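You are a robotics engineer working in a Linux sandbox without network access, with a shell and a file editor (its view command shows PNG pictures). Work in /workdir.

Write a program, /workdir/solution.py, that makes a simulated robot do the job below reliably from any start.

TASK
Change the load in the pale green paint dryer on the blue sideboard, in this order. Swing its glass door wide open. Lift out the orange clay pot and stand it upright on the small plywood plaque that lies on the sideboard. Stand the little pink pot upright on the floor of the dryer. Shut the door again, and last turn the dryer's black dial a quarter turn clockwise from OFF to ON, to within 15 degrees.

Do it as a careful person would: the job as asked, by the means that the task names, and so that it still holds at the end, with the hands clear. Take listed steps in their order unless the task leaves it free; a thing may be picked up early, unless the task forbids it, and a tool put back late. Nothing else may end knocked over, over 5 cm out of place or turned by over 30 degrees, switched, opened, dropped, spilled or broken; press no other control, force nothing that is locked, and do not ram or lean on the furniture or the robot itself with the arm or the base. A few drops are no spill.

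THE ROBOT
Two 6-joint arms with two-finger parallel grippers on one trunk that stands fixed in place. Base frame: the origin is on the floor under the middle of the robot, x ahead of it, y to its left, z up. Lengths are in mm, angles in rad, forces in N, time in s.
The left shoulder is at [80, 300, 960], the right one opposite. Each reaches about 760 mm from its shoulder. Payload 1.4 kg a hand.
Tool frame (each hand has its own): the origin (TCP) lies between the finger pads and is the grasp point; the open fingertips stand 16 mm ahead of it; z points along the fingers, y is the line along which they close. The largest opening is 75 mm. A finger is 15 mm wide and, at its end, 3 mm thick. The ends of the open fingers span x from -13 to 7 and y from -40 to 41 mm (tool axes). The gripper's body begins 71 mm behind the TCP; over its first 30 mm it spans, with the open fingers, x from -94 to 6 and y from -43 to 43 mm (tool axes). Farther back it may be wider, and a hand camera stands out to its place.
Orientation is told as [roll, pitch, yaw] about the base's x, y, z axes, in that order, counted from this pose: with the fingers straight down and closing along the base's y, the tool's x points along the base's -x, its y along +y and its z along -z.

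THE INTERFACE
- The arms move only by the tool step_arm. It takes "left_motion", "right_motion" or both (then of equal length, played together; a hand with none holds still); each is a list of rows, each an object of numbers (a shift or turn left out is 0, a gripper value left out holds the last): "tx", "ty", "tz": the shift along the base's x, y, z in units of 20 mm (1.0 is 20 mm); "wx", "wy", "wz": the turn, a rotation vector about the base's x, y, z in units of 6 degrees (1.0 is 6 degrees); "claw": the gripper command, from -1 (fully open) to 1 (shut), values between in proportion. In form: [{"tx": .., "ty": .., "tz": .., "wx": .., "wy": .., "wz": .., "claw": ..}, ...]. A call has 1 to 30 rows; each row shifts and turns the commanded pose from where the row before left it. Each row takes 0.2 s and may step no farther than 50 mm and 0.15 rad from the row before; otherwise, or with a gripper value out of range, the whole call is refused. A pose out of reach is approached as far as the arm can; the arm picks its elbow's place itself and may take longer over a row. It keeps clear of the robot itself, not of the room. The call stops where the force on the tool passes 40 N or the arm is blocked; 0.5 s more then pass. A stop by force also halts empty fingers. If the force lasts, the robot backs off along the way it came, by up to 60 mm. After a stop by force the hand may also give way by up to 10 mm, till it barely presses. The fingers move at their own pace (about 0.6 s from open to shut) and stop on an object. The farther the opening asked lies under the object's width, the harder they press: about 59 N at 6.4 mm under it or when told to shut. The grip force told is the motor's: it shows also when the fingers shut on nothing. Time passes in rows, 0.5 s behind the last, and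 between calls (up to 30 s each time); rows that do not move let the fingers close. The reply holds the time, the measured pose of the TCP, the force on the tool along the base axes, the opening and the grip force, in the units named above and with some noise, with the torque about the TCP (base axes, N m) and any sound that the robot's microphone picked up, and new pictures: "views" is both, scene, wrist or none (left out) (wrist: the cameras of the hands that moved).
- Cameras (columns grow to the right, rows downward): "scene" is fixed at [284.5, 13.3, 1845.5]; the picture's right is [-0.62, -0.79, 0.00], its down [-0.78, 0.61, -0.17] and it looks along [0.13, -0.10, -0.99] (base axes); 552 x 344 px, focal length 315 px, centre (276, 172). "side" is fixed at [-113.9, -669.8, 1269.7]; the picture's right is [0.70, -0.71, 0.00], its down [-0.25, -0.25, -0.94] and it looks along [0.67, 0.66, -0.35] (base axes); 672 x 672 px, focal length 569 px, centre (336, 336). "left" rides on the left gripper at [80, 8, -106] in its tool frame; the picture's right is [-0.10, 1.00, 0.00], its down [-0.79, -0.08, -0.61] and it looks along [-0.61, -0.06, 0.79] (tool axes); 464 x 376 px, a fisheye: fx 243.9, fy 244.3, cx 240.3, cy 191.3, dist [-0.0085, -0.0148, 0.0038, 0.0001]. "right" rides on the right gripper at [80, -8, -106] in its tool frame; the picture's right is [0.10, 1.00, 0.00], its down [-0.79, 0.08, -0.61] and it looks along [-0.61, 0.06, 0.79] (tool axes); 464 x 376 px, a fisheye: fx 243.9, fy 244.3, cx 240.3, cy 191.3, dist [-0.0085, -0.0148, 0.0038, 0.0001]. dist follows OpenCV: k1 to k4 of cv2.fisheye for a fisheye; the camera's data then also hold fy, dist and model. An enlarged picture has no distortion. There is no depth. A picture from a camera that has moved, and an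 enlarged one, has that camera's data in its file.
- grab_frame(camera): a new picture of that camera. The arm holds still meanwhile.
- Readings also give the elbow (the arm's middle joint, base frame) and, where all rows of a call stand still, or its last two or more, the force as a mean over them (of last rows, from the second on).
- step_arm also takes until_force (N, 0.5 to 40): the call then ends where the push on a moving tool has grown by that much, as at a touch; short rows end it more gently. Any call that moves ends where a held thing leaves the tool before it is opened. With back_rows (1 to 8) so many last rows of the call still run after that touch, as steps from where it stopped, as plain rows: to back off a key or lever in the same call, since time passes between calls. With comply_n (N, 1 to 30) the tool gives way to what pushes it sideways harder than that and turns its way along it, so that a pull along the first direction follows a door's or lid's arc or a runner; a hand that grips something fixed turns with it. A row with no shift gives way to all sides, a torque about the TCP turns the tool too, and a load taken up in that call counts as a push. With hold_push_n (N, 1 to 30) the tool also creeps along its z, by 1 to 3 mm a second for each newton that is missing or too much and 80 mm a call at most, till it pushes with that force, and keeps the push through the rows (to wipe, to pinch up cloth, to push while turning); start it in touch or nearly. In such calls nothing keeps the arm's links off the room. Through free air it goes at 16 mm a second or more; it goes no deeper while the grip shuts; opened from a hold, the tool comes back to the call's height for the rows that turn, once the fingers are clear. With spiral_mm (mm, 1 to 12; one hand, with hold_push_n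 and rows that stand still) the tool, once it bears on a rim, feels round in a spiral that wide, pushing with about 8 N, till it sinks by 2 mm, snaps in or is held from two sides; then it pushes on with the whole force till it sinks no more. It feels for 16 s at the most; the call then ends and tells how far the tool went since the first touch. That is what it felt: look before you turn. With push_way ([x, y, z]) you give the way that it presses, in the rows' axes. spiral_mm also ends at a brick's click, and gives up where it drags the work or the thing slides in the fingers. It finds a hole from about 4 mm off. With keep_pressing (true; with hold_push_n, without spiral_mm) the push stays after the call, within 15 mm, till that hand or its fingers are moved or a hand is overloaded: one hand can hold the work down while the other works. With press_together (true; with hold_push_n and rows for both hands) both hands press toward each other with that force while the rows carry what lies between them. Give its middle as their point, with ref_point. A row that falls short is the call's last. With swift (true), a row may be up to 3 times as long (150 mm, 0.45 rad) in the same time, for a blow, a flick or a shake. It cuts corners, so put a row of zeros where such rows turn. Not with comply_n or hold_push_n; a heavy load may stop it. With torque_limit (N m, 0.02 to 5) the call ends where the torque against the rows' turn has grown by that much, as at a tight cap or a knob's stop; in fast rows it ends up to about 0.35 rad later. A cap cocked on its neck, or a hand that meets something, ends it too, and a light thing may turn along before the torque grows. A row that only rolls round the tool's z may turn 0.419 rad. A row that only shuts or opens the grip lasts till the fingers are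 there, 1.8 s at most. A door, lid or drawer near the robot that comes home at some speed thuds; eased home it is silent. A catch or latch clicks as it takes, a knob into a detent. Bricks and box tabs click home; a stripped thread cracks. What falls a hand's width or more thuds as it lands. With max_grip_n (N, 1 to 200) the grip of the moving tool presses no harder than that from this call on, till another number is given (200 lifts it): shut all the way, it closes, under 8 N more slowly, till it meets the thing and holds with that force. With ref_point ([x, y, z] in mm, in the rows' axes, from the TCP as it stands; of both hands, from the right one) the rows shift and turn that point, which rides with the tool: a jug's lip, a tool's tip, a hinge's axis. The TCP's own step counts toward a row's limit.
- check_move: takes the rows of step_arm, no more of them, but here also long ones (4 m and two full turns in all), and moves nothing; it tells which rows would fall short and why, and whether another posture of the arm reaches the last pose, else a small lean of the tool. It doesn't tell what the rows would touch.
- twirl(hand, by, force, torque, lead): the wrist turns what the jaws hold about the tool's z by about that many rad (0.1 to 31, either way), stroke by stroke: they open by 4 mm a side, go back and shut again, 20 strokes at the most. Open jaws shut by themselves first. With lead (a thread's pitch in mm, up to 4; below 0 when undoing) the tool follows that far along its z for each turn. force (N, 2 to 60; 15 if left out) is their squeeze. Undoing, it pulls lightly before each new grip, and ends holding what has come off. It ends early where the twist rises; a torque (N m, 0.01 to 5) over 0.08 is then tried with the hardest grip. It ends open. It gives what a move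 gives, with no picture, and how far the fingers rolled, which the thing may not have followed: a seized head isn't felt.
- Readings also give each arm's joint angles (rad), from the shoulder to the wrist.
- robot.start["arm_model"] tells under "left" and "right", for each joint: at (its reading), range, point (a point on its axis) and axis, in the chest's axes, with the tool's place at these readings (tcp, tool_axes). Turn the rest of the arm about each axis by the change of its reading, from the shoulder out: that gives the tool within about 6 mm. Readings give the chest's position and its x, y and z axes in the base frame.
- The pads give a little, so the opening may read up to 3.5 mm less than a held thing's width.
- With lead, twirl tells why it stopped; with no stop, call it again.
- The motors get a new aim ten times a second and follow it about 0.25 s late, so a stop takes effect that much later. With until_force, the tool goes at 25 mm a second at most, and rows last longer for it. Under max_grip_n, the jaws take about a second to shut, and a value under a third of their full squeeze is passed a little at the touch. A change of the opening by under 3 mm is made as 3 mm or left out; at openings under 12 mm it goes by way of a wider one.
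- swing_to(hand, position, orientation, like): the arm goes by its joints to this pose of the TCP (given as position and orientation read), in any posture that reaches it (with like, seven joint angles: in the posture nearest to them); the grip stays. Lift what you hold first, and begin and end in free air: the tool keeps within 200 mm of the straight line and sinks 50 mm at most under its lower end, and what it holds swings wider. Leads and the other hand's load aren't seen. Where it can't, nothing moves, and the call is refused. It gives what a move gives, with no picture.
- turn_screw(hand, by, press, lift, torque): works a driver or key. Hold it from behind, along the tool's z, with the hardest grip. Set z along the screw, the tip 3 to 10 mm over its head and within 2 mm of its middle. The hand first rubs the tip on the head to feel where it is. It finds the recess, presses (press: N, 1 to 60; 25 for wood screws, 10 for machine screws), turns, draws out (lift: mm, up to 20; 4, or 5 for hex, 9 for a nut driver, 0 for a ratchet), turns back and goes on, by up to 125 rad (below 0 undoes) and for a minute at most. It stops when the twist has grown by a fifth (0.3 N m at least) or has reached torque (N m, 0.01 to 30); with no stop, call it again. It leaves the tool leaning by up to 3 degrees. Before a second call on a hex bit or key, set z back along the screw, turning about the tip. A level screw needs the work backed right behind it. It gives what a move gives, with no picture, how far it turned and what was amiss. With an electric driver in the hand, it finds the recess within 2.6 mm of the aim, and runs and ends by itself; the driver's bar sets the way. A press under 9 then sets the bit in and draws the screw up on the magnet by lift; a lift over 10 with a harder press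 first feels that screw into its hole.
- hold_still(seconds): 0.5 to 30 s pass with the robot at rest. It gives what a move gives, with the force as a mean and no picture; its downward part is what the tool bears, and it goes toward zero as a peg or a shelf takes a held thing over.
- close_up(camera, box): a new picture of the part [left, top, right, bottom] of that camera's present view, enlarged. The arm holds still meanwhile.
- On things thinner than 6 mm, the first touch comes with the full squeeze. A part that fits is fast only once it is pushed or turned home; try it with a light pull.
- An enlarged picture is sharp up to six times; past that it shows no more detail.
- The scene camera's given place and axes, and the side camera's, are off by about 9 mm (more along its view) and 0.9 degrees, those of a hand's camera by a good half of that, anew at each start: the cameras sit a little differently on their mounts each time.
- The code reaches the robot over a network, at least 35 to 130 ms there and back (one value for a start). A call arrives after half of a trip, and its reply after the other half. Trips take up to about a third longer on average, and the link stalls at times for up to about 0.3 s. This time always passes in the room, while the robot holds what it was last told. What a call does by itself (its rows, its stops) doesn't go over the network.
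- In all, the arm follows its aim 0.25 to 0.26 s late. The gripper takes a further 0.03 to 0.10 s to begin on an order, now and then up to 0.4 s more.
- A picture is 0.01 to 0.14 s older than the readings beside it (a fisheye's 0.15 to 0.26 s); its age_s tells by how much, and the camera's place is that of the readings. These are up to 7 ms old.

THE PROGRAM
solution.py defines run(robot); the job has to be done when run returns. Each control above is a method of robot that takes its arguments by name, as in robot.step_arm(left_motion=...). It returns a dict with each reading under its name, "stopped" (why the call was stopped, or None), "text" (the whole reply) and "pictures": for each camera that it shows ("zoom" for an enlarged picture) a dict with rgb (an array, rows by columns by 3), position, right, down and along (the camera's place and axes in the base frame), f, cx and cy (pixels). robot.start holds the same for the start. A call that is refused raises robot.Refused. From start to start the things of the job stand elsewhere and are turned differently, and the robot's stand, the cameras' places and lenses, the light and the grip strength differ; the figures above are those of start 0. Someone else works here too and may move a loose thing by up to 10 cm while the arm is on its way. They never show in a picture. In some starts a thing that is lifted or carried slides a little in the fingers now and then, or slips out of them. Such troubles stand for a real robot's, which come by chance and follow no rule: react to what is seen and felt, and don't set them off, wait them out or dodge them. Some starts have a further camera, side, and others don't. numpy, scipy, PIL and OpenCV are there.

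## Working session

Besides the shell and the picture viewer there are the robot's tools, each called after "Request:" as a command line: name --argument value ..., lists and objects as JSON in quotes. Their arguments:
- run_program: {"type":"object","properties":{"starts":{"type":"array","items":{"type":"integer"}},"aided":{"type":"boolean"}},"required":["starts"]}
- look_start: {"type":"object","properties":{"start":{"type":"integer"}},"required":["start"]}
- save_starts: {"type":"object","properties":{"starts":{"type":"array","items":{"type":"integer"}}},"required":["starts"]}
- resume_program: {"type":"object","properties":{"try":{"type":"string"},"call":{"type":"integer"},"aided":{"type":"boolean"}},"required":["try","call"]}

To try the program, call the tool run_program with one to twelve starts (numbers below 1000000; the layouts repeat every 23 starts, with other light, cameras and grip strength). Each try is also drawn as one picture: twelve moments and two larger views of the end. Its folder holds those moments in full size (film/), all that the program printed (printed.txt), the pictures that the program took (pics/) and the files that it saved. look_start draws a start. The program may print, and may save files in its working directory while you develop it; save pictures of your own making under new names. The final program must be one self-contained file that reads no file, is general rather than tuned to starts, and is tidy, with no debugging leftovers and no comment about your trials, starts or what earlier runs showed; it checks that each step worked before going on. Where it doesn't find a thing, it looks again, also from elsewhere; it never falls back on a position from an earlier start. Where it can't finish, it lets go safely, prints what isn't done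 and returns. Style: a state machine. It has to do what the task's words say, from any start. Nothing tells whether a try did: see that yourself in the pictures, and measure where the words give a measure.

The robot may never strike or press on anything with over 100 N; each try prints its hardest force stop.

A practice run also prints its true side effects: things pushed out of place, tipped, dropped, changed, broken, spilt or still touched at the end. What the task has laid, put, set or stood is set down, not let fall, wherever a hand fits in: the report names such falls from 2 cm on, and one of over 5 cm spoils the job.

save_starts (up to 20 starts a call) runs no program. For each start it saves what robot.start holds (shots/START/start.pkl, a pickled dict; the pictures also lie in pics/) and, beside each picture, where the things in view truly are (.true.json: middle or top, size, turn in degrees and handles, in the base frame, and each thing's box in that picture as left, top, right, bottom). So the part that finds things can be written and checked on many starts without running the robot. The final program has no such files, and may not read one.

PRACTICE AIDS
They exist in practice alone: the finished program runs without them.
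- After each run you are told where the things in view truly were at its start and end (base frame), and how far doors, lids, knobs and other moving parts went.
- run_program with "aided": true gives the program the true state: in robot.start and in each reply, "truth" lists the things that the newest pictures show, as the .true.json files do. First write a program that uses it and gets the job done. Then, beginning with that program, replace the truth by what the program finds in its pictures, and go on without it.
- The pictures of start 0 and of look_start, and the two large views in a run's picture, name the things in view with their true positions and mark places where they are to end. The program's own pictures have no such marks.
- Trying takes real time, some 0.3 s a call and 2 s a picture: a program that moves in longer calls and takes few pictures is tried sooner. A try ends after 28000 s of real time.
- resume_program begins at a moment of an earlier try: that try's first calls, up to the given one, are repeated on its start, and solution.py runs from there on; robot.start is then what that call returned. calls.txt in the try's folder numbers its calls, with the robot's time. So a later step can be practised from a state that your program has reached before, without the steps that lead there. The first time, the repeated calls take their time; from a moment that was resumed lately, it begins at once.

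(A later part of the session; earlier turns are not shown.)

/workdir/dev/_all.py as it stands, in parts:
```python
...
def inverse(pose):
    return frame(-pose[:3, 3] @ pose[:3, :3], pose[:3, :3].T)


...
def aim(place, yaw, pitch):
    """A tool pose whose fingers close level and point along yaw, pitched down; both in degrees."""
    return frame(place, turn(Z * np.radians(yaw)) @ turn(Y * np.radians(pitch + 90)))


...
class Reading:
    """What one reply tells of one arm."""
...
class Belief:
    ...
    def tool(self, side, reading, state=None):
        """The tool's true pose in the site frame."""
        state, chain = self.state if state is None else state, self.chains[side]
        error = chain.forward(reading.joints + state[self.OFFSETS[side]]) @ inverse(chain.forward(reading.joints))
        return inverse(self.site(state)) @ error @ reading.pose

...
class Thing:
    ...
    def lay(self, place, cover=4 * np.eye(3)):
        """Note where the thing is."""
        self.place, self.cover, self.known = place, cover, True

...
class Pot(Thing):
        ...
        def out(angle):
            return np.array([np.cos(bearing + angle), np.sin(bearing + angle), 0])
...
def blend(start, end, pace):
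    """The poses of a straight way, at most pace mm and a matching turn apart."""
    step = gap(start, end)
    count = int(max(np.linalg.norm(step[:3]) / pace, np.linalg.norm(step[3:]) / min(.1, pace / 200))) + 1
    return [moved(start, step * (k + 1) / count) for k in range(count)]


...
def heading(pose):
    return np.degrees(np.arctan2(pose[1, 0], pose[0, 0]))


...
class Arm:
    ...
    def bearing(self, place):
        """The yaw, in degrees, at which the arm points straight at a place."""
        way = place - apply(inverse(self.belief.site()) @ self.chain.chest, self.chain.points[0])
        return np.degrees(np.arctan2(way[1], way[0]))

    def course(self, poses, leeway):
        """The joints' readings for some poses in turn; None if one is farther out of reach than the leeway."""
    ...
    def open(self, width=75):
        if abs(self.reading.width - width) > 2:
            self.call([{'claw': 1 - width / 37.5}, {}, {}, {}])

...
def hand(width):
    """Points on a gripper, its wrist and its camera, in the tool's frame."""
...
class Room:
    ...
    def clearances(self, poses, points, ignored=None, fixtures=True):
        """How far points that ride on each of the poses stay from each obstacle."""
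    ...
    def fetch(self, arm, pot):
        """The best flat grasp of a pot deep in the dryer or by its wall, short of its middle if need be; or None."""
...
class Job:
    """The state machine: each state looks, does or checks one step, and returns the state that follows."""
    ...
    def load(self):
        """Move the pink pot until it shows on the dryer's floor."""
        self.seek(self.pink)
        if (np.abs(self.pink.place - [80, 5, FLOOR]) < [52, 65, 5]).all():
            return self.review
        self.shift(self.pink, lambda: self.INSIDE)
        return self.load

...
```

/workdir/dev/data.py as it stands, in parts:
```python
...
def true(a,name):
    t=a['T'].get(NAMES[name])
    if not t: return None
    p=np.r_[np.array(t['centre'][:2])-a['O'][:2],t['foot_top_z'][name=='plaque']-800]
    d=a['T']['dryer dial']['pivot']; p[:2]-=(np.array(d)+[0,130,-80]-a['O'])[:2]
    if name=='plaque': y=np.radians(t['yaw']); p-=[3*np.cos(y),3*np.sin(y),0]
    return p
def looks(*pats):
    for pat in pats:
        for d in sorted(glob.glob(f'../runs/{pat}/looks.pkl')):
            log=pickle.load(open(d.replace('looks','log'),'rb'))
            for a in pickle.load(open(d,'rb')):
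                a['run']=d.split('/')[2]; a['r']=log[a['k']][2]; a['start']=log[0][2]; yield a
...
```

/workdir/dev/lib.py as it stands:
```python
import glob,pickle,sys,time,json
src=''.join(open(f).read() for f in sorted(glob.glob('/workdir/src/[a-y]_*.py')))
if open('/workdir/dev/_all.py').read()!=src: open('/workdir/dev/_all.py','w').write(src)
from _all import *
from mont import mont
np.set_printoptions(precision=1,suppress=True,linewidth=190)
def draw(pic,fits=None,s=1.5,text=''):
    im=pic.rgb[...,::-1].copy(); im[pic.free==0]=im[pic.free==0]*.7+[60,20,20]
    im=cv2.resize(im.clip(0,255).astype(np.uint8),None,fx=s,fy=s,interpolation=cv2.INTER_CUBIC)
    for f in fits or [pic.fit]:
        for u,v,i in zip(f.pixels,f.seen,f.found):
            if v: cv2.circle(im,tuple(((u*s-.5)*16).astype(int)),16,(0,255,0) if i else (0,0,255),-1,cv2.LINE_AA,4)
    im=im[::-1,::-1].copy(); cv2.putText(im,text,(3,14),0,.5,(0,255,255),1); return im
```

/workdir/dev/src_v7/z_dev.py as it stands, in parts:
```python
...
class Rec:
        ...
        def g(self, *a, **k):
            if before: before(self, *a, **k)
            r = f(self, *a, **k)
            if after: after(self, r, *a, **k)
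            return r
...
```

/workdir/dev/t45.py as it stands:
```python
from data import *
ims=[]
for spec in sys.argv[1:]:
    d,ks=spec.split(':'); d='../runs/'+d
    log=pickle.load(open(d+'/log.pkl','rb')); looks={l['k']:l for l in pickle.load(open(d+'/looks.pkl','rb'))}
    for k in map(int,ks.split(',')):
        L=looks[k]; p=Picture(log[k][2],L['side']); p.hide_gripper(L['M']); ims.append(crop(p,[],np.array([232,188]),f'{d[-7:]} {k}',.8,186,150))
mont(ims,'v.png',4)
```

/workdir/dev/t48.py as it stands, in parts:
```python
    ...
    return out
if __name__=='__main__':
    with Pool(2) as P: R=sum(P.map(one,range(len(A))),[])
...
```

```bash
cd /workdir/runs; echo total $(ls */notes.txt | wc -l); for f in */notes.txt; do m=$(grep -E "MOVED" $f | grep -vE "\] \[[^]]*-(1[0-9]|2[0-9])\.\] \[" | head -1 | sed -E 's/ hand.*//' | cut -c1-90); [ -n "$m" ] && echo "${f%/notes.txt} $m | $(grep -c TROUBLE $f) $(tail -2 ${f%notes.txt}printed.txt | head -1 | cut -c1-12)"; done | grep -E "^0(1[0-9]|2[0-35-9]|3)" | cut -c1-120; cat ../dev/deep.py | head -30
```

```text
total 108
014_start11 [58 123s] MOVED pink pot [  25. -217.    0.] [  61. -283.    0.] | 0 The job is d
014_start17 [27 73s] MOVED orange pot [50.  0. 20.] [114.  57.  20.] | 11 Not done: st
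014_start19 [27 72s] MOVED orange pot [50.  0. 20.] [ 95. -44.  20.] | 11 Not done: st
014_start21 [98 206s] MOVED pink pot [ -78. -168.    0.] [ -28. -224.    0.] | 0 The job is d
014_start5 [46 104s] MOVED orange pot [-56. -20.   0.] [-54.  64.   0.] | 0 The job is d
014_start7 [67 143s] MOVED pink pot [ -68. -280.    0.] [ -54. -222.    0.] | 3 Not done: st
014_start8 [82 173s] MOVED pink pot [  37. -245.    0.] [ 105. -298.    0.] | 0 The job is d
018_start3 [27 72s] MOVED orange pot [47. -1. 20.] [107. -22.  20.] | 0 Not done: st
019_start0 [40 90s] MOVED orange pot [50.  0. 20.] [112.  42.  20.] | 0 Not done: st
019_start1 [37 84s] MOVED orange pot [50.  0. 20.] [116. -48.  20.] | 1 Not done: st
019_start2 [29 66s] MOVED orange pot [50.  0. 20.] [106. -52.  20.] | 4 Not done: st
019_start4 [39 95s] MOVED orange pot [50.  0. 20.] [112. -34.  20.] | 0 Not done: st
019_start5 [37 85s] MOVED orange pot [50.  0. 20.] [96. 28. 20.] | 0 Not done: st
019_start6 [37 86s] MOVED orange pot [50.  0. 20.] [118.  -2.  19.] | 5 Not done: st
020_start10 [39 89s] MOVED orange pot [50.  0. 20.] [114. -42.  20.] | 0 Not done: st
020_start13 [35 84s] MOVED orange pot [52.  1. 20.] [80. 12. 20.] | 5 Not done: st
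020_start2 [37 86s] MOVED orange pot [50.  0. 20.] [112.  57.  20.] | 5 Not done: st
020_start6 [37 87s] MOVED orange pot [50.  0. 20.] [116.   0.  19.] | 0 Not done: st
020_start7 [42 91s] MOVED orange pot [50.  0. 20.] [92. 25. 20.] | 0 Not done: st
020_start9 [31 76s] MOVED orange pot [50.  0. 20.] [62.  6. 20.] | 0 Not done: st
021_start0 [44 95s] MOVED orange pot [50.  0. 20.] [113.  45.  20.] | 0 Not done: st
021_start13 [39 92s] MOVED orange pot [50.  0. 20.] [111.  19.  20.] | 0 Not done: st
021_start2 [39 86s] MOVED orange pot [50.  0. 20.] [105. -26.  20.] | 0 Not done: st
021_start5 [39 88s] MOVED orange pot [50.  0. 20.] [103. -32.  20.] | 0 Not done: st
021_start9 [43 94s] MOVED orange pot [50.  0. 20.] [113.  35.  20.] | 0 Not done: st
022_start31 [44 113s] MOVED orange pot [-55. -20.   0.] [-53.  66.   0.] | 0 The job is d
022_start35 [53 125s] MOVED pink pot [ -64. -198.    0.] [ -60. -261.    0.] | 0 The job is d
023_start37 [71 166s] MOVED pink pot [ -67. -339.    0.] [   0. -287.    0.] | 2 The job is d
027_start0 [45 107s] MOVED orange pot [50.  0. 20.] [-39.  11. -21.] | 1 Not done: st
027_start3 [62 143s] MOVED pink pot [ -12. -282.    0.] [ -55. -359.    0.] | 1 Not done: st
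027_start6 [40 95s] MOVED orange pot [50.  0. 20.] [-59. -22. -22.] | 1 Not done: st
027_start7 [31 78s] MOVED orange pot [50.  0. 20.] [100.  59.  20.] | 1 Not done: st
028_start13 [64 146s] MOVED orange pot [-54. -14. -17.] [ -78. -282.    0.] | 3 The job is d
029_start0 [61 145s] MOVED orange pot [-60.  10. -14.] [ -83. -311.    0.] | 3 The job is d
029_start10 [62 142s] MOVED orange pot [-55.  16. -14.] [ -85. -187.    0.] | 3 The job is d
029_start5 [114 245s] MOVED pink pot [-47.   9. -18.] [ -78. -285.    0.] | 3 The job is d
029_start7 [61 146s] MOVED orange pot [-59.   4. -14.] [ -80. -187.    0.] | 3 The job is d
029_start9 [65 148s] MOVED orange pot [-48. -17. -22.] [ -76. -356.    0.] | 3 The job is d
031_start112 [26 62s] MOVED orange pot [50.  0. 20.] [104. -39.  20.] | 1 The job is d
032_start8 [26 65s] MOVED orange pot [50.  0. 20.] [118.  64.  20.] | 5 Not done: st

def harness(j, rec):
    """Development only: put the clay pot somewhere deep in the dryer before the job goes on."""
    rng = np.random.default_rng(int(abs(rec.start['left_position'][0] * 1000 + rec.start['right_position'][1] * 77 + rec.start['left_contact_force'][0] * 1234)))
    real = j.unload
    def unload():
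        j.unload = real
        pot = j.clay; j.seek(pot)
        for _ in range(80):
            goal = np.array([rng.uniform(30, 135), rng.uniform(-55, 65), 20.])
            if not 50 < apart(goal, [50, 0, 0]) < 100: continue
            here = pot.place; pot.place = goal
            plans = [(j.room.fetch(a, pot), a) for a in j.arms.values()]; pot.place = here
            g, arm = min(plans, key=lambda plan: plan[0].cost if plan[0] else np.inf)
            if not g: continue
            P0 = frame(pot.place, g.pose[:3, :3]) @ inverse(g.held)
            if -inverse(g.held)[0, 3] > 17 and j.room.clearances(through([backed(P0, *st) for st in Room.DEEP], 8), hand(g.opening), pot).min() > 1.5: break
        g0 = g._replace(pose=frame(pot.place, g.pose[:3, :3]))
        if j.take(arm, pot, g0):
            P = g.pose @ inverse(g.held)
            [arm.reach(shifted(q, Z), 4, 3) for q in through([arm.pose, backed(P, 15), P], 25)]; arm.open(g.opening); pot.lay(goal)
            j.leave(arm, pot, Room.DEEP)
        rec.note('HARNESS', goal, rec.true(pot.name), show=True)
        pot.lay(np.array([50, 0, 20.]))
        return real
    j.unload = unload
    j.load = lambda: None
```

```bash
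cd /workdir/dev; awk -F'[][ ]' '$2>=26 && $2<=44' ../runs/032_start8/notes.txt | grep -v "miss " | cut -c1-140; python t45.py 032_start8:$(grep -E "look" ../runs/032_start8/notes.txt | awk -F'[][ ]' '$2>=26 && $2<=44{printf "%s,",$2}' | cut -d, -f1-4)
```

```text
[26 65s] MOVED orange pot [50.  0. 20.] [118.  64.  20.] hand [-28.9  -0.2 115. ]
[26 65s] look left 179 225 [-28.9  -0.2 115. ] w 74.9 F [-4.3  2.9  0.2] door 105.6 105.0
[26 65s]    sight orange pot  [117.7  63.9  20.1] true [118.  64.  20.] err [-0.3 -0.1  0.1]
[26 65s] == unload
[26 65s] take left orange pot [117.7  63.9  20.1] 4441/y24/p15/h52/r0/a0/s27
[29 73s] look left 194 232 [-39.4  -2.9 101.4] w 68.8 F [-4.   4.1 -0.1] door 105.9 105.0
[29 73s]    sight orange pot  [119.   64.7  20.1] true [118.  64.  20.] err [1.  0.7 0.1]
[31 77s] look left 73 121 [43.1 29.2 74.9] w 68.8 F [-7.   3.7 -0.1] door 105.9 105.0
[31 77s]    sight orange pot  [119.7  64.6  20.1] true [118.  64.  20.] err [1.7 0.6 0.1]
[33 80s] look left 48 90 [72.8 43.3 72.4] w 68.8 F [-6.6  3.3  1.3] door 105.9 105.0
[33 80s]    sight orange pot  [121.5  64.5  20.7] true [118.  64.  20.] err [3.5 0.5 0.7]
[38 88s] close 42.5
[40 94s] TROUBLE the orange pot was missed by the fingers
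[40 94s] == recover
[41 95s] == unload
[43 100s] MOVED orange pot [118.  64.  20.] [128.  67.  20.] hand [-212.4   27.7  267.5]
[43 100s] look left 293 410 [-212.4   27.7  267.5] w 74.9 F [-4.9  2.  -4.1] door 105.4 104.0
[43 100s]    sight orange pot  [121.5  64.7  20.7] true [128.  67.  20.] err [-6.5 -2.3  0.7]
[43 100s] TROUBLE the orange pot cannot be reached
[43 100s] == recover
[43 100s] == unload
[44 104s] look left 305 411 [-212.9   26.9  267.7] w 74.9 F [-3.4  2.5 -2.8] door 105.0 104.0
[44 104s]    sight orange pot  [121.1  64.8  20.7] true [128.  67.  20.] err [-6.9 -2.2  0.7]
[44 104s] TROUBLE the orange pot cannot be reached
[44 104s] == recover
[44 104s] == unload
```

```bash
cd /workdir/dev; cat > t52.py <<'EOF'
from data import *
from multiprocessing import Pool
S={}
for d in sorted(glob.glob('../runs/02[2-9]_*/looks.pkl')):
    L=pickle.load(open(d,'rb')); key=tuple(int(v) for v in np.round(L[0]['O'][:2],-1))
    S.setdefault(key,[]).append(d)
def job(d):
    L=pickle.load(open(d,'rb')); log=pickle.load(open(d.replace('looks','log'),'rb')); a=[l for l in L if l['state'][8]>95][1]
    class R: start=log[0][2]; Refused=KeyError
    j=Job(R); j.belief.state=a['state'].copy(); j.plaque.lay(true(a,'plaque')); j.pink.lay(true(a,'pink pot'))
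    for arm in j.arms.values(): arm.reading.joints=arm.course(blend(arm.pose,aim([-60,0,100],arm.bearing(np.zeros(3))/2,25),30),99)[-1]
    return j
def row(key):
    j=job(S[key][0]); out=[f'{key} x{len(S[key])}']
    for y in (66,60,50,40,-38,-46,-55):
        r=[]
        for x in (50,70,90,100,110,120,130):
            if not (58<np.hypot(x-50,y)<102 and abs(np.degrees(np.arctan2(y,x-50)))>33): r.append(' '*15); continue
            j.clay.lay(np.array([x,y,20.]))
            plans=[(j.room.fetch(a,j.clay),a) for a in j.arms.values()]; g,a=min(plans,key=lambda p:p[0].cost if p[0] else np.inf)
            r.append(('%s%4d y%d s%d'%(a.side[0],g.cost,heading(g.pose),-inverse(g.held)[0,3]+.5) if g else '-').ljust(15))
        out.append('%4d '%y+''.join(r))
    return '\n'.join(out)
if __name__=='__main__':
    print('     '+''.join(str(x).ljust(15) for x in (50,70,90,100,110,120,130)))
    with Pool(2) as P:
        for s in P.imap(row,sorted(S)): print(s,flush=True)
EOF
time OMP_NUM_THREADS=1 OPENBLAS_NUM_THREADS=1 python t52.py
```

```text
     50             70             90             100            110            120            130            
(590, 50) x1
  66 r 863 y45 s14  r1473 y39 s19  r1999 y33 s23  l2918 y28 s27  r3760 y27 s27  r5133 y22 s27                 
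  60 r 523 y35 s14  r 730 y34 s14  r1429 y28 s19  r2035 y27 s19  l2729 y23 s23  r4324 y22 s27  -              
  50                               r1043 y27 s14  r1290 y22 s19  l2045 y17 s19  l2962 y13 s23                 
  40                                              r1046 y16 s14  l1451 y11 s19                                
 -38                                              l1306 y-19 s19                                              
 -46                               l1366 y-25 s14 l1814 y-24 s19 l2552 y-19 s19 l3583 y-19 s23                
 -55                l2073 y-31 s23 l2978 y-26 s23 l3079 y-25 s23 l3610 y-25 s23 l5333 y-24 s30 -              
(590, 100) x8
  66 r 908 y44 s14  r1532 y38 s19  l2029 y32 s19  l2941 y32 s23  l3810 y27 s27  l5045 y23 s27                 
  60 r 572 y33 s14  l 702 y36 s14  l1343 y32 s19  l2007 y27 s23  l2875 y22 s23  l4403 y22 s27  -              
  50                               l1071 y26 s14  l1322 y21 s19  l2009 y16 s23  l3221 y16 s23                 
  40                                              l1060 y15 s14  l1313 y10 s19                                
 -38                                              l1280 y-20 s19                                              
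 -46                               l1226 y-26 s14 l1842 y-26 s23 l2354 y-21 s19 l3993 y-15 s27                
 -55                l1919 y-28 s23 l2529 y-27 s23 l2662 y-27 s23 l3519 y-26 s27 l5057 y-21 s30 -              
(640, 0) x12
  66 r 878 y44 s14  r1495 y38 s19  r2659 y33 s23  r4042 y32 s27  -              -                             
  60 r 542 y34 s14  r1130 y28 s19  r1960 y32 s19  r3078 y27 s23  -              -              -              
  50                               r1680 y27 s14  r2453 y26 s23  r3990 y26 s27  -                             
  40                                              r1889 y21 s19  l2879 y4 s23                                 
 -38                                              l2582 y-26 s23                                              
 -46                               l1924 y-27 s19 l3061 y-26 s23 -              -                             
 -55                l1823 y-28 s23 l2787 y-27 s23 l4049 y-27 s27 -              -              -              
(640, 50) x18
  66 r1027 y38 s19  l1881 y29 s23  l2853 y29 s23  l3812 y24 s27  l3783 y25 s27  l5896 y20 s30                 
  60 r 582 y33 s14  l1164 y28 s19  l2238 y24 s23  l2200 y24 s23  l3203 y24 s23  l4338 y19 s27  -              
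  50                               l1113 y23 s14  l1440 y18 s19  l1997 y18 s19  l2978 y14 s23                 
  40                                              l1053 y17 s14  l1421 y8 s19                                 
 -38                                              l1255 y-17 s14                                              
 -46                               l1259 y-28 s14 l1543 y-23 s19 l2526 y-23 s23 l3632 y-17 s27                
 -55                l1635 y-29 s23 l2136 y-29 s19 l2805 y-29 s19 l3894 y-23 s27 l4909 y-23 s27 -              
(640, 100) x4
  66 l 993 y42 s19  l1583 y37 s19  l2049 y33 s23  l2964 y28 s23  l4019 y28 s27  l5195 y23 s27                 
  60 l 591 y36 s14  l 790 y37 s14  l1357 y32 s19  l2056 y27 s19  l2809 y22 s23  l4474 y23 s27  -              
  50                               l1067 y26 s14  l1312 y21 s19  l2061 y17 s23  l3138 y12 s23                 
  40                                              l1057 y16 s14  l1348 y11 s19                                
 -38                                              l1291 y-20 s19                                              
 -46                               l1291 y-25 s14 l1823 y-25 s14 l2376 y-20 s19 l3878 y-20 s23                
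 -55                l2152 y-27 s23 l2823 y-26 s23 l2895 y-26 s23 l3545 y-26 s27 l5160 y-20 s30 -              
real	1m34.196s
user	2m22.937s
sys	0m19.558s
```

```bash
cd /workdir/dev; cat > t53.py <<'EOF'
from data import *
def show(run,lo,hi):
    d='../runs/'+run; log=pickle.load(open(d+'/log.pkl','rb')); L=pickle.load(open(d+'/looks.pkl','rb'))
    class R: start=log[0][2]; Refused=KeyError
    j=Job(R)
    for k in range(lo,hi):
        a=[l for l in L if l['k']<=k][-1]; j.belief.state=a['state']; side=a['side']; r=Reading(log[k][2],side); P=j.belief.tool(side,r)
        c=j.room.clearances([P],hand(round(r.width)))[0]
        tr={t['name']:t for t in log[k][2].get('truth',[])}
        print(k,len(log[k][1].get(side+'_motion',[])),P[:3,3],'yaw %.0f pitch %.0f'%(np.degrees(np.arctan2(P[1,2],P[0,2])),-np.degrees(np.arcsin(P[2,2]))),'w',r.width,'F',r.force,'board/back/right/left/floor/top',c[[0,2,3,4,5,6]],tr.get('spare clay pot',{}).get('centre',''),tr.get('dryer door',{}).get('pivot',''))
show(sys.argv[1],int(sys.argv[2]),int(sys.argv[3]))
EOF
python t53.py 032_start8 31 44; python t53.py 031_start112 31 42
```

```text
31 1 [43.1 29.2 74.9] yaw 24 pitch 15 w 68.8 F [-7.   3.7 -0.1] board/back/right/left/floor/top [ 4.7 98.  37.3 29.2 43.7  5. ] [758.0, 114.0, 848.0] [634.0, 161.0, 900.0]
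32 5 [72.7 43.3 72.2] yaw 24 pitch 15 w 68.8 F [-11.    6.4   1.3] board/back/right/left/floor/top [ 1.3 68.3 51.3 15.4 24.3  1.6] [758.0, 114.0, 848.0] [634.0, 161.0, 900.0]
33 1 [72.8 43.3 72.4] yaw 24 pitch 15 w 68.8 F [-6.6  3.3  1.3] board/back/right/left/floor/top [ 1.4 68.3 51.3 15.3 24.3  1.4] [758.0, 114.0, 848.0] [634.0, 161.0, 900.0]
34 4 [96.1 50.9 72.8] yaw 24 pitch 15 w 68.8 F [-11.2   4.7   2.1] board/back/right/left/floor/top [ 1.9 45.3 59.4  7.2  1.9  0.9] [759.0, 114.0, 848.0] [635.0, 161.0, 900.0]
35 2 [97.3 50.7 73.4] yaw 24 pitch 15 w 68.8 F [-4.1  2.1  1.8] board/back/right/left/floor/top [ 2.9 44.  59.   7.7  1.   0. ] [760.0, 114.0, 848.0] [636.0, 161.0, 900.0]
36 2 [96.6 51.2 74.3] yaw 24 pitch 15 w 68.8 F [ 7.1 -4.4 -1.3] board/back/right/left/floor/top [ 4.3 44.5 59.4  7.   1.4  0. ] [760.0, 114.0, 848.0] [636.0, 161.0, 900.0]
37 2 [97.6 51.  71.1] yaw 24 pitch 14 w 68.8 F [ 3.7 -4.2  1.1] board/back/right/left/floor/top [ 0.  43.6 59.3  6.9  0.   0.4] [760.0, 114.0, 848.0] [636.0, 161.0, 900.0]
38 5 [93.7 49.9 67.5] yaw 24 pitch 15 w 42.5 F [-9.3  3.9  2.3] board/back/right/left/floor/top [ 0.  52.9 60.2 21.5  4.3  1.7] [768.0, 117.0, 848.0] [639.0, 162.0, 900.0]
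39 4 [95.4 54.5 67.6] yaw 25 pitch 15 w 68.0 F [-1.7 -0.3  1.3] board/back/right/left/floor/top [ 0.  45.9 62.8  5.   2.2  0. ] [768.0, 117.0, 848.0] [640.0, 163.0, 900.0]
40 19 [-35.2  -4.5  97.4] yaw 24 pitch 15 w 68.0 F [ 5.1 -4.  -1.3] board/back/right/left/floor/top [ 46.4 176.7  41.6  72.8  66.5  33.9] [768.0, 117.0, 848.0] [640.0, 163.0, 900.0]
41 4 [-36.8  -3.1  95.7] yaw 24 pitch 15 w 74.9 F [ 4.  -2.3 -1.9] board/back/right/left/floor/top [ 47.  176.8  39.5  70.4  64.3  33.8] [768.0, 117.0, 848.0] [640.0, 163.0, 900.0]
42 15 [-210.4   31.1  268.9] yaw -15 pitch 60 w 74.9 F [-5.1  3.3 -3.1] board/back/right/left/floor/top [268.6 352.8 228.  196.8 302.9 194.3] [768.0, 117.0, 848.0] [640.0, 163.0, 900.0]
43 1 [-212.4   27.7  267.5] yaw -15 pitch 61 w 74.9 F [-4.9  2.  -4.1] board/back/right/left/floor/top [267.4 353.3 228.1 198.6 302.9 195.6] [768.0, 117.0, 848.0] [640.0, 163.0, 900.0]
31 1 [ 40.4 -14.4  69.6] yaw -20 pitch 17 w 71.9 F [-5.3  0.8  2. ] board/back/right/left/floor/top [  3.4 102.1  28.2  33.8  38.    8.6] [744.0, 61.0, 848.0] [634.0, 211.0, 900.0]
32 4 [ 65.6 -26.   69. ] yaw -20 pitch 17 w 71.9 F [-5.9  2.1  1.5] board/back/right/left/floor/top [ 3.  76.9 17.  45.4 37.6  4.5] [744.0, 61.0, 848.0] [634.0, 211.0, 900.0]
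33 1 [ 66.3 -24.1  68.6] yaw -20 pitch 17 w 71.9 F [-5.6  2.5  2.2] board/back/right/left/floor/top [ 3.1 76.4 18.6 43.7 37.1  4.6] [744.0, 61.0, 848.0] [634.0, 211.0, 900.0]
34 4 [ 89.1 -33.9  67.6] yaw -20 pitch 17 w 71.9 F [-10.6   6.    3.1] board/back/right/left/floor/top [ 1.8 53.5  9.1 53.3 14.4  2.7] [744.0, 61.0, 848.0] [634.0, 211.0, 900.0]
35 5 [ 88.8 -34.9  66.7] yaw -20 pitch 17 w 63.1 F [-5.6  2.3  0. ] board/back/right/left/floor/top [ 1.9 55.2 11.6 58.5 14.8  3.1] [744.0, 61.0, 848.0] [634.0, 211.0, 900.0]
36 4 [ 77.4 -31.4  67.4] yaw -20 pitch 17 w 63.1 F [ 3.3 -0.4  0.5] board/back/right/left/floor/top [ 2.2 66.7 15.5 55.  26.1  2.7] [733.0, 64.0, 848.0] [634.0, 211.0, 900.0]
37 5 [ 61.5 -21.   67.6] yaw -20 pitch 17 w 63.1 F [ 7.8 -2.7 -1.9] board/back/right/left/floor/top [ 2.4 82.5 25.8 44.5 36.2  5.4] [716.0, 70.0, 848.0] [634.0, 211.0, 900.0]
38 2 [ 61.8 -20.7  66.5] yaw -20 pitch 18 w 63.1 F [-6.4  1.   0.8] board/back/right/left/floor/top [ 2.3 82.2 26.2 44.3 34.9  6. ] [716.0, 70.0, 848.0] [634.0, 211.0, 900.0]
39 2 [ 62.7 -19.3  66.6] yaw -20 pitch 17 w 63.1 F [-4.   0.6  2.7] board/back/right/left/floor/top [ 1.9 81.2 27.2 42.8 35.   6. ] [717.0, 72.0, 848.0] [634.0, 211.0, 900.0]
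40 5 [49.5 -9.  67.2] yaw -20 pitch 17 w 63.1 F [ 4.7 -1.5 -1.3] board/back/right/left/floor/top [ 1.5 94.5 37.9 32.6 35.8  9.5] [704.0, 82.0, 848.0] [634.0, 211.0, 900.0]
41 5 [35.2  2.  66.9] yaw -20 pitch 17 w 63.1 F [ 1.7 -2.1 -0.6] board/back/right/left/floor/top [  2.1 108.9  49.   22.8  35.4  10.9] [690.0, 93.0, 848.0] [634.0, 211.0, 900.0]
```

View /workdir/dev/v.png

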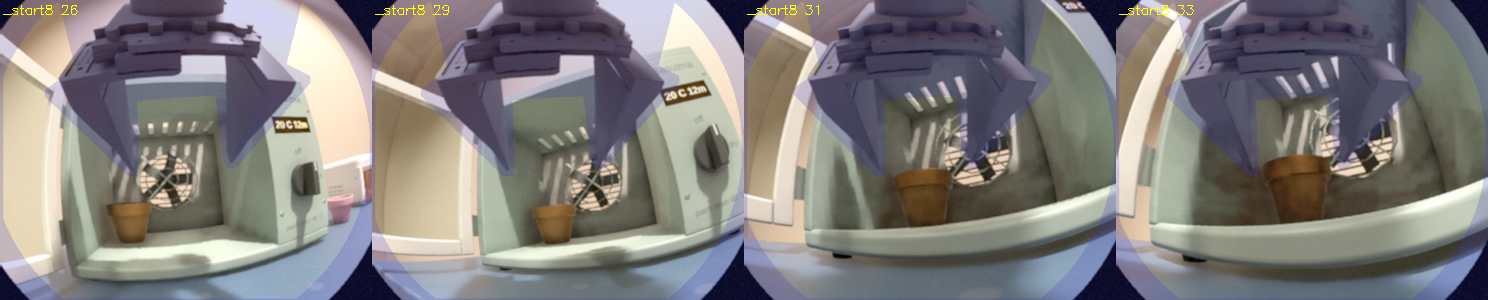

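```bash
cd /workdir; ls; ls src dev; cat dev/mk.sh; wc -l src/*.py
```

```text
dev
pics
runs
shots
solution.py
src
start0
dev:
_all.py
a.png
allr.pkl
allr2.pkl
b.png
ba.py
ba2.py
clay.png
clay_known.png
clay_moved.png
clay_new.png
collect6.py
data.py
deep.py
fall.png
final_v1.py
final_v2.py
fit.py
fp.pkl
gather.py
geo.py
h0.png
h1.png
h2.png
h3.png
h4.png
ih_log.png
ih_slid.png
ih_still.png
inhand.pkl
kin.py
lay.py
lib.py
looks.pkl
m0.png
m1.png
mk.sh
mont.py
moved.png
near.py
o1.txt
o2.txt
par.pkl
pink.png
pink_known.png
pink_moved.png
pink_new.png
plaque.png
plaque_known.png
plaque_moved.png
plaque_new.png
probe.py
rep.py
src_v1
src_v2
src_v3
src_v4
src_v5
src_v6
src_v7
t1.py
t10.py
t11.py
t12.py
t13.py
t14.py
t15.py
t16.py
t17.py
t18.py
t19.py
t2.py
t20.py
t21.py
t22.py
t23.py
t24.py
t25.py
t26.py
t27.py
t3.py
t30.py
t31.py
t32.py
t33.py
t34.py
t4.py
t40.py
t41.py
t42.py
t43.py
t44.py
t45.py
t46.py
t47.py
t48.py
t49.py
t5.py
t50.py
t51.py
t52.py
t53.py
t6.py
t7.py
t8.py
t9.py
tip.py
v.png
v1.py
v2.py
v3.py
v4.py
v5.py
x1.py
x2.py

src:
a_base.py
b_pic.py
c_site.py
d_things.py
e_arm.py
f_plan.py
g_job.py
z_dev.py
#!/bin/bash
cd /workdir; cat src/[a-y]_*.py > solution.py; [ "$1" = final ] || cat src/z_dev.py >> solution.py; python -c "import solution"
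  174 src/a_base.py
  206 src/b_pic.py
  245 src/c_site.py
  218 src/d_things.py
  150 src/e_arm.py
  230 src/f_plan.py
  436 src/g_job.py
   74 src/z_dev.py
 1733 total
```

```bash
cd /workdir; dev/mk.sh final; cat src/a_base.py src/b_pic.py
```

```text
"""Change the load in the paint dryer and switch it on.

Job is the state machine: survey, open_door, unload, load, review, shut_door, switch_on; recover follows any
trouble, and stand_up a pot's tipping over. A pot that one hand cannot carry all the way is handed over on the
sideboard in front of the dryer.

Lengths are in mm. The site frame stands on the sideboard under the dryer's front face: x leads into the
dryer, y to the left, z up. The joints' readings are some degrees off, so each look fits the dryer's known
edges to a hand camera's picture and corrects a filter over the site's place and the joints' offsets.
"""
import copy
from collections import Counter, namedtuple
from contextlib import suppress
from functools import lru_cache
from itertools import product

import cv2
import numpy as np
from scipy import ndimage
from scipy.spatial.transform import Rotation

X, Y, Z = np.eye(3)

# The dryer's build, in the site frame with the door shut; a box is its lowest and its highest corner.
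BODY = np.array([[0, -170, 8.5], [180, 109.5, 204]])
DISPLAY = np.array([[0, -158, 132.6], [0, -102.2, 151.6]])
CAVITY = np.array([[0, -90.3, 20], [172, 100.2, 191]])
DOOR = np.array([[-9.6, -87.6, 21.2], [-3, 108.5, 192.4]])
PANE = np.array([[-9.6, -72.5, 36.5], [-3, 94.9, 176.7]])
BAR = np.array([[-44.7, -84.8, 72], [-35.3, -75.3, 138]])
HANDLE = np.array([[-46, -86, 58], [-10, -74, 152]])
HINGE = np.array([-6, 111, 0])
GRIP = np.array([-40, -80, 98])
DIAL = np.array([0, -130, 80])
DIAL_RADIUS = 17.3
KNOB = np.array([[-24, -148, 62], [0, -112, 98]])
ROUNDING = 1.4  # of the body's edges
FLOOR = 20      # the height of the dryer's floor
SLAB = 18.3     # the thickness of the sideboard's top

# Weights on red, green and blue that bring out one side of an edge.
BRIGHT = np.array([.33, .34, .33])
GREEN = np.array([-.7, 1.4, -.7])
BLUE = np.array([-.7, 0, .7])
CREAM = np.array([1, -.3, 0])
UNTINTED = np.array([.1, -1.1, 1])


class Trouble(Exception):
    """A step could not be done."""


# ---------------------------------------------------------------- geometry

def turn(vector):
    """The matrix of a rotation vector."""
    return cv2.Rodrigues(np.asarray(vector, float))[0]


def frame(place=(0, 0, 0), axes=np.eye(3)):
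    pose = np.eye(4)
    pose[:3, :3], pose[:3, 3] = axes, place
    return pose


def about(point, vector):
    """The pose of a turn about a point."""
    axes = turn(vector)
    return frame(point - axes @ point, axes)


def inverse(pose):
    return frame(-pose[:3, 3] @ pose[:3, :3], pose[:3, :3].T)


def apply(pose, points):
    return np.asarray(points) @ pose[:3, :3].T + pose[:3, 3]


def gap(start, end):
    """The shift and the rotation vector that lead from one pose to another."""
    return np.r_[end[:3, 3] - start[:3, 3], Rotation.from_matrix(end[:3, :3] @ start[:3, :3].T).as_rotvec()]


def moved(pose, step):
    """A pose after a shift and a rotation vector."""
    return frame(pose[:3, 3] + step[:3], turn(step[3:]) @ pose[:3, :3])


def aim(place, yaw, pitch):
    """A tool pose whose fingers close level and point along yaw, pitched down; both in degrees."""
    return frame(place, turn(Z * np.radians(yaw)) @ turn(Y * np.radians(pitch + 90)))


def circle(count):
    """So many points on the level unit circle."""
    angles = np.arange(count) * 2 * np.pi / count
    return np.c_[np.cos(angles), np.sin(angles), np.zeros(count)]


def slopes(function, x, steps):
    """The numerical Jacobian of a function."""
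    value = function(x)
    return np.stack([(function(x + step) - value) / step.sum() for step in np.diag(steps)], -1)


def behind(eye, points, box):
    """Which of the points a box hides from the eye."""
    span = (box[:, None] - eye) / (points - eye + 1e-9)
    enters, leaves = span.min(0).max(1), span.max(0).min(1)
    return (enters < np.minimum(leaves, 1)) & (leaves > 0)


class Chain:
    """One arm's kinematics in the base frame."""
    JOINTS = [0, 1, 3, 4, 5, 6]
    LEAST_ELBOW = .56  # a straighter arm follows its aim badly

    def __init__(self, start, side):
        model = start['arm_model'][side]
        self.rest, self.range, self.points, axes = (np.array(model[key], float)[self.JOINTS]
                                                    for key in ('at', 'range', 'point', 'axis'))
        self.range += [.03, -.03]
        self.range[2, 0] = self.LEAST_ELBOW
        self.axes = axes / np.linalg.norm(axes, axis=1)[:, None]
        self.chest = frame(start['chest position'], square(start['chest axes']))
        self.tool = frame(model['tcp'], square(model['tool_axes']))

    def links(self, joints):
        """How the chest and each link have moved from where the model has them."""
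        poses = [self.chest]
        for point, axis, angle in zip(self.points, self.axes, joints - self.rest):
            poses.append(poses[-1] @ about(point, axis * angle))
        return poses

    def forward(self, joints):
        return self.links(joints)[-1] @ self.tool

    def solve(self, pose, joints, offsets):
        """The readings at which joints with these offsets bring the tool nearest to a pose, and the miss in mm."""
        lever, (low, high) = np.array([1, 1, 1, 150, 150, 150]), self.range.T
        for _ in range(40):
            links = self.links(joints + offsets)
            tool = links[-1] @ self.tool
            error = gap(tool, pose) * lever
            axes = np.array([link[:3, :3] @ axis for link, axis in zip(links, self.axes)])
            points = np.array([apply(link, point) for link, point in zip(links, self.points)])
            jacobian = np.hstack([np.cross(axes, tool[:3, 3] - points), axes]) * lever
            for _ in range(2):
                step = np.linalg.solve(jacobian @ jacobian.T + 20 * np.eye(6), jacobian @ error)
                jacobian[np.where(step < 0, joints <= low, joints >= high)] = 0
            if np.abs(step).max() < 2e-4:
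                break
            joints = np.clip(joints + step * min(1, .4 / np.abs(step).max()), low, high)
        return joints, np.linalg.norm(error)


def square(rows):
    """The rotation nearest to three axes given as rows."""
    left, _, right = np.linalg.svd(np.array(rows, float).T)
    return left @ right


class Reading:
    """What one reply tells of one arm."""

    def __init__(self, reply, side):
        axes = Rotation.from_euler('xyz', reply[side + '_orientation']).as_matrix() @ np.diag([-1, 1, -1])
        self.pose = frame(reply[side + '_position'], axes)
        self.joints = np.array(reply[side + '_joint angles'])[Chain.JOINTS]
        self.width = reply[side + '_grip_width']
        self.force = np.array(reply[side + '_contact_force'])


# ---------------------------------------------------------------- pictures

class Picture:
    """A hand camera's fisheye picture, with the arm's readings beside it."""

    def __init__(self, reply, side):
        shot = reply['pictures'][side]
        self.side, self.reading = side, Reading(reply, side)
        self.rgb = shot['rgb'].astype(np.float32)
        self.focal, self.centre = np.array([shot['f'], shot['fy']]), np.array([shot['cx'], shot['cy']])
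        self.lens = np.r_[np.array(shot['dist'])[::-1], 1]
        camera = frame(shot['position'], square([shot['right'], shot['down'], shot['along']]))
        self.mount = inverse(self.reading.pose) @ camera
        hsv = cv2.cvtColor(cv2.GaussianBlur(self.rgb, (0, 0), .8) / 255, cv2.COLOR_RGB2HSV)
        self.hue, self.saturation, self.value = hsv.transpose(2, 0, 1)
        rows, columns = np.indices(self.hue.shape) + .5
        self.free, self.telling = np.zeros(self.hue.shape, np.uint8), True
        self.free[3:-3, 3:-3] = 1
        self.free[np.hypot(columns - self.centre[0], rows - self.centre[1]) > 238] = 0

    def project(self, points):
        """The pixels of points in the camera's frame."""
        radius = np.hypot(points[..., 0], points[..., 1]) + 1e-9
        angle = np.minimum(np.arctan2(radius, points[..., 2]), 1.6)
        scale = angle * np.polyval(self.lens, angle ** 2) / radius
        return self.centre + self.focal * points[..., :2] * scale[..., None]

    def rays(self, pixels):
        """The directions of pixels in the camera's frame."""
        flat = (pixels - self.centre) / self.focal
        angle = radius = np.linalg.norm(flat, axis=-1, keepdims=True) + 1e-9
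        for _ in range(6):
            angle = radius / np.polyval(self.lens, angle ** 2)
        return np.concatenate([np.sin(angle) * flat / radius, np.cos(angle)], -1)

    def hide(self, points, margin):
        """Take a small convex body out of what the picture shows; its points are in the camera's frame."""
        mask = np.zeros_like(self.free)
        cv2.fillConvexPoly(mask, cv2.convexHull(self.project(points).astype(np.int32)), 1)
        self.free[cv2.dilate(mask, np.ones((2 * margin + 1,) * 2, np.uint8)) > 0] = 0

    def without(self, bodies, view, margin):
        """A copy of the picture in which some bodies are hidden."""
        picture = copy.copy(self)
        picture.free = self.free.copy()
        for points in (apply(view, body) for body in bodies):
            if points[:, 2].min() > 0:
                picture.hide(points, margin)
        return picture

    def hide_gripper(self, mount):
        finger = np.array([[7, 0, 15], [7, 3, 15], [-6, 0, 16], [-42, 0, -20],
                           [-96, 0, -54], [8, 0, -58], [8, 26, -56], [8, 32, -66]])
        for sign in (-1, 1):
            self.hide(apply(inverse(mount), (finger + Y * self.reading.width / 2) * [1, sign, 1]), 4)
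        for left in range(-48, 48, 16):
            self.hide(apply(inverse(mount), [[10, y, z] for y in (left, left + 16) for z in (-57, -130)]), 4)

    def tinted(self, hue, spread, palest, deepest):
        """The mask of the pixels of a colour."""
        near = np.abs((self.hue - hue + 180) % 360 - 180) < spread
        return near & (self.saturation > palest) & (self.saturation < deepest) & (self.value > .08)

    def beside(self, tint, hollow=False):
        """A copy of the picture in which edges count only next to a colour; if hollow, only round its patches."""
        picture, mask = copy.copy(self), self.tinted(*tint)
        picture.telling = ndimage.binary_dilation(mask, iterations=2 + hollow)
        if hollow:
            picture.telling &= ~ndimage.binary_erosion(ndimage.binary_fill_holes(picture.telling), iterations=5)
        return picture

    def likened(self, pixels, tint, colour):
        """A grey copy that is bright where a colour is strong and near to a shade of these tinted pixels."""
        weights = sample(self.tinted(*tint) * np.float32(self.free), pixels[None])[0] + 1e-3
        shade = weights @ sample(self.rgb, pixels[None])[0] + 1
        unlike = np.linalg.norm(np.cross(self.rgb, shade / np.linalg.norm(shade)), axis=2)
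        picture = copy.copy(self)
        picture.rgb = np.float32(.6 * self.rgb @ colour - unlike)[..., None].repeat(3, 2)
        return picture

    def greenish(self):
        """The mask of the pixels that are greener than the room, whatever the light's colour."""
        smooth = cv2.GaussianBlur(self.rgb, (0, 0), 1.5)
        green = smooth @ GREEN / (smooth @ BRIGHT + 20)
        return (green > np.median(green[self.free > 0]) + .07) & (smooth[..., 0] < 235) & (self.free > 0)

    def fingertips(self):
        """Where the fingertips are in the tool's frame, and where they show against a brighter ground."""
        tips = np.array([[7, sign * (self.reading.width / 2 + 1.6), 13] for sign in (-1, 1)])
        pixels = []
        for guess in self.project(apply(inverse(self.mount), tips)):
            left, top = (guess - [28, 24]).astype(int)
            patch = self.rgb[top:top + 56, left:left + 56].mean(2)
            grey = cv2.resize(patch, None, fx=4, fy=4, interpolation=cv2.INTER_CUBIC)
            dark, bright = np.percentile(grey[-40:], 5), np.median(grey[:120])
            labels = ndimage.label(grey < (dark + bright) / 2)[0]
            rows, columns = np.nonzero(labels == np.bincount(labels[-1], minlength=2)[1:].argmax() + 1)
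            if bright < 1.5 * dark or not len(rows) or rows.min() == 0 or np.ptp(columns[rows < rows.min() + 24]) > 40:
                return None
            pixels.append([left + (columns[rows < rows.min() + 6].mean() + .5) / 4, top + rows.min() / 4])
        return tips, np.array(pixels)


def blobs(mask, least):
    """The pixels of each patch in a mask that has at least so many, the largest first."""
    labels, count = ndimage.label(mask)
    sizes = np.bincount(labels.ravel())[1:]
    return [np.argwhere(labels == k + 1)[:, ::-1] + .5 for k in np.argsort(-sizes) if sizes[k] >= least]


def sample(image, pixels):
    """An image at a two-dimensional array of pixels."""
    places = (pixels - .5).astype(np.float32)
    return cv2.remap(image, places[..., 0], places[..., 1], cv2.INTER_LINEAR, borderMode=cv2.BORDER_REPLICATE)


# ---------------------------------------------------------------- fitting edges

def edge(start, end, inward, colour, spacing=7):
    """Samples along an edge, a row each: place, tangent, the way to its more coloured side, that colour."""
    start, end = np.asarray(start, float), np.asarray(end, float)
    length = np.linalg.norm(end - start)
    count = max(1, int(length / spacing))
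    places = start + np.outer((np.arange(count) + 1) / (count + 1), end - start)
    return np.hstack([places, np.tile(np.r_[(end - start) / length, inward, colour], (count, 1))])


Fit = namedtuple('Fit', 'state cover seen found pixels')


class Matcher:
    """Fits the edges of rigid parts to a picture.

    poses(state) gives each part's pose in the camera's frame, edges(state) each part's visible samples.
    A shaded thing's colour begins inset pixels inside its true outline.
    """

    def __init__(self, picture, poses, edges, steps, inset=0):
        self.picture, self.poses, self.edges, self.steps, self.inset = picture, poses, edges, steps, inset

    def linearise(self, state):
        """The samples' pixels, normals and colours, and how the state moves them along their normals."""
        parts = self.edges(state)

        def pixels(x, columns=None):
            return self.picture.project(np.vstack([apply(pose, part[:, :3] + (part[:, columns] if columns else 0))
                                                   for pose, part in zip(self.poses(x), parts)]))
        places = pixels(state)
        tangents = pixels(state, slice(3, 6)) - places
        normals = tangents[:, ::-1] * [-1, 1] / (np.linalg.norm(tangents, axis=1)[:, None] + 1e-9)
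        normals *= np.sign(((pixels(state, slice(6, 9)) - places) * normals).sum(1))[:, None]
        jacobian = np.einsum('nik,ni->nk', slopes(pixels, state, self.steps), normals)
        return places + self.inset * normals, normals, np.vstack(parts)[:, 9:], jacobian

    def contrast(self, places, normals, colours, reach):
        """How steeply each sample's colour rises along its normal, at every half pixel within reach."""
        lines = places[:, None] + np.arange(-reach - 1, reach + 1.1, .5)[:, None] * normals[:, None]
        profile = np.einsum('nkc,nc->nk', sample(self.picture.rgb, lines), colours)
        return (profile[:, 4:] - profile[:, :-4]) / 2 * sample(self.picture.free & self.picture.telling, lines[:, 2:-2])

    def search(self, state, cover, reach=40):
        """The best match anywhere within the prior, by a random search that narrows down."""
        places, normals, colours, jacobian = self.linearise(state)
        rise = self.contrast(places, normals, colours, reach)
        peaks = np.tanh(rise / 6) * (rise > 1.5) * (rise == ndimage.maximum_filter1d(rise, 7))
        root = np.linalg.cholesky(cover)
        visible = peaks.any(1)
        if visible.sum() < 6:
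            return state
        peaks = peaks[visible]
        shifts, sizes, ways = np.linalg.svd(jacobian[visible] @ root, full_matrices=False)
        count = max(1, (sizes > .2 * np.sqrt(len(peaks))).sum())
        shifts, sizes, ways = shifts[:, :count], sizes[:count], ways[:count]
        random = np.random.default_rng(0)
        tries = random.normal(size=(4000, count)) * 1.3
        for blur in (4, 3, 2.2, 1.6, 1.2, .9):
            field = ndimage.grey_dilation(peaks, structure=-.5 * (np.arange(-12, 13)[None] / (2 * blur)) ** 2).clip(0)
            index = np.rint(2 * (tries * sizes @ shifts.T + reach)).astype(int).clip(0, 4 * reach)
            score = field[np.arange(len(field)), index].sum(1) - .8 * (tries ** 2).sum(1)
            best = tries[np.argsort(-score)[:40]]
            spread = np.minimum(.7, .45 * blur * np.sqrt(len(peaks)) / sizes)
            tries = np.repeat(best, 40, 0) + random.normal(size=(1600, count)) * spread * random.random((1600, 1))
        return state + root @ ways.T @ best[0]

    def fit(self, prior, cover, noise):
        """Search, then refine by robust least squares on the nearest edges."""
        state, weight = self.search(prior, cover), np.linalg.inv(cover)
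        for reach in (5, 4, 3, 2, 2):
            places, normals, colours, jacobian = self.linearise(state)
            rise = self.contrast(places, normals, colours, reach)
            offsets = np.arange(-reach, reach + .1, .5)
            tops = (rise[:, 1:-1] >= rise[:, :-2]) & (rise[:, 1:-1] > rise[:, 2:]) & (rise[:, 1:-1] > 2)
            index = (tops * np.sqrt(rise[:, 1:-1].clip(0)) * np.exp(-(offsets[1:-1] / reach) ** 2)).argmax(1) + 1
            before, top, after = (rise[np.arange(len(rise)), index + k] for k in (-1, 0, 1))
            error = offsets[index] + .25 * (before - after) / np.minimum(before - 2 * top + after, -1e-6)
            seen = sample(self.picture.free, places[:, None])[:, 0] > 0
            usable = tops.any(1) & seen
            step = np.zeros(len(state))
            for scale in (2, 1.4, 1, 1, 1):
                trust = usable / (1 + ((error - jacobian @ step) / (scale * reach / 2.5)) ** 2) ** 2 / noise ** 2
                information = weight + jacobian.T * trust @ jacobian
                step = np.linalg.solve(information, jacobian.T @ (trust * error) + weight @ (prior - state))
            state = state + step
        return Fit(state, np.linalg.inv(information), seen, usable & (np.abs(error - jacobian @ step) < 1.2), places)
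```

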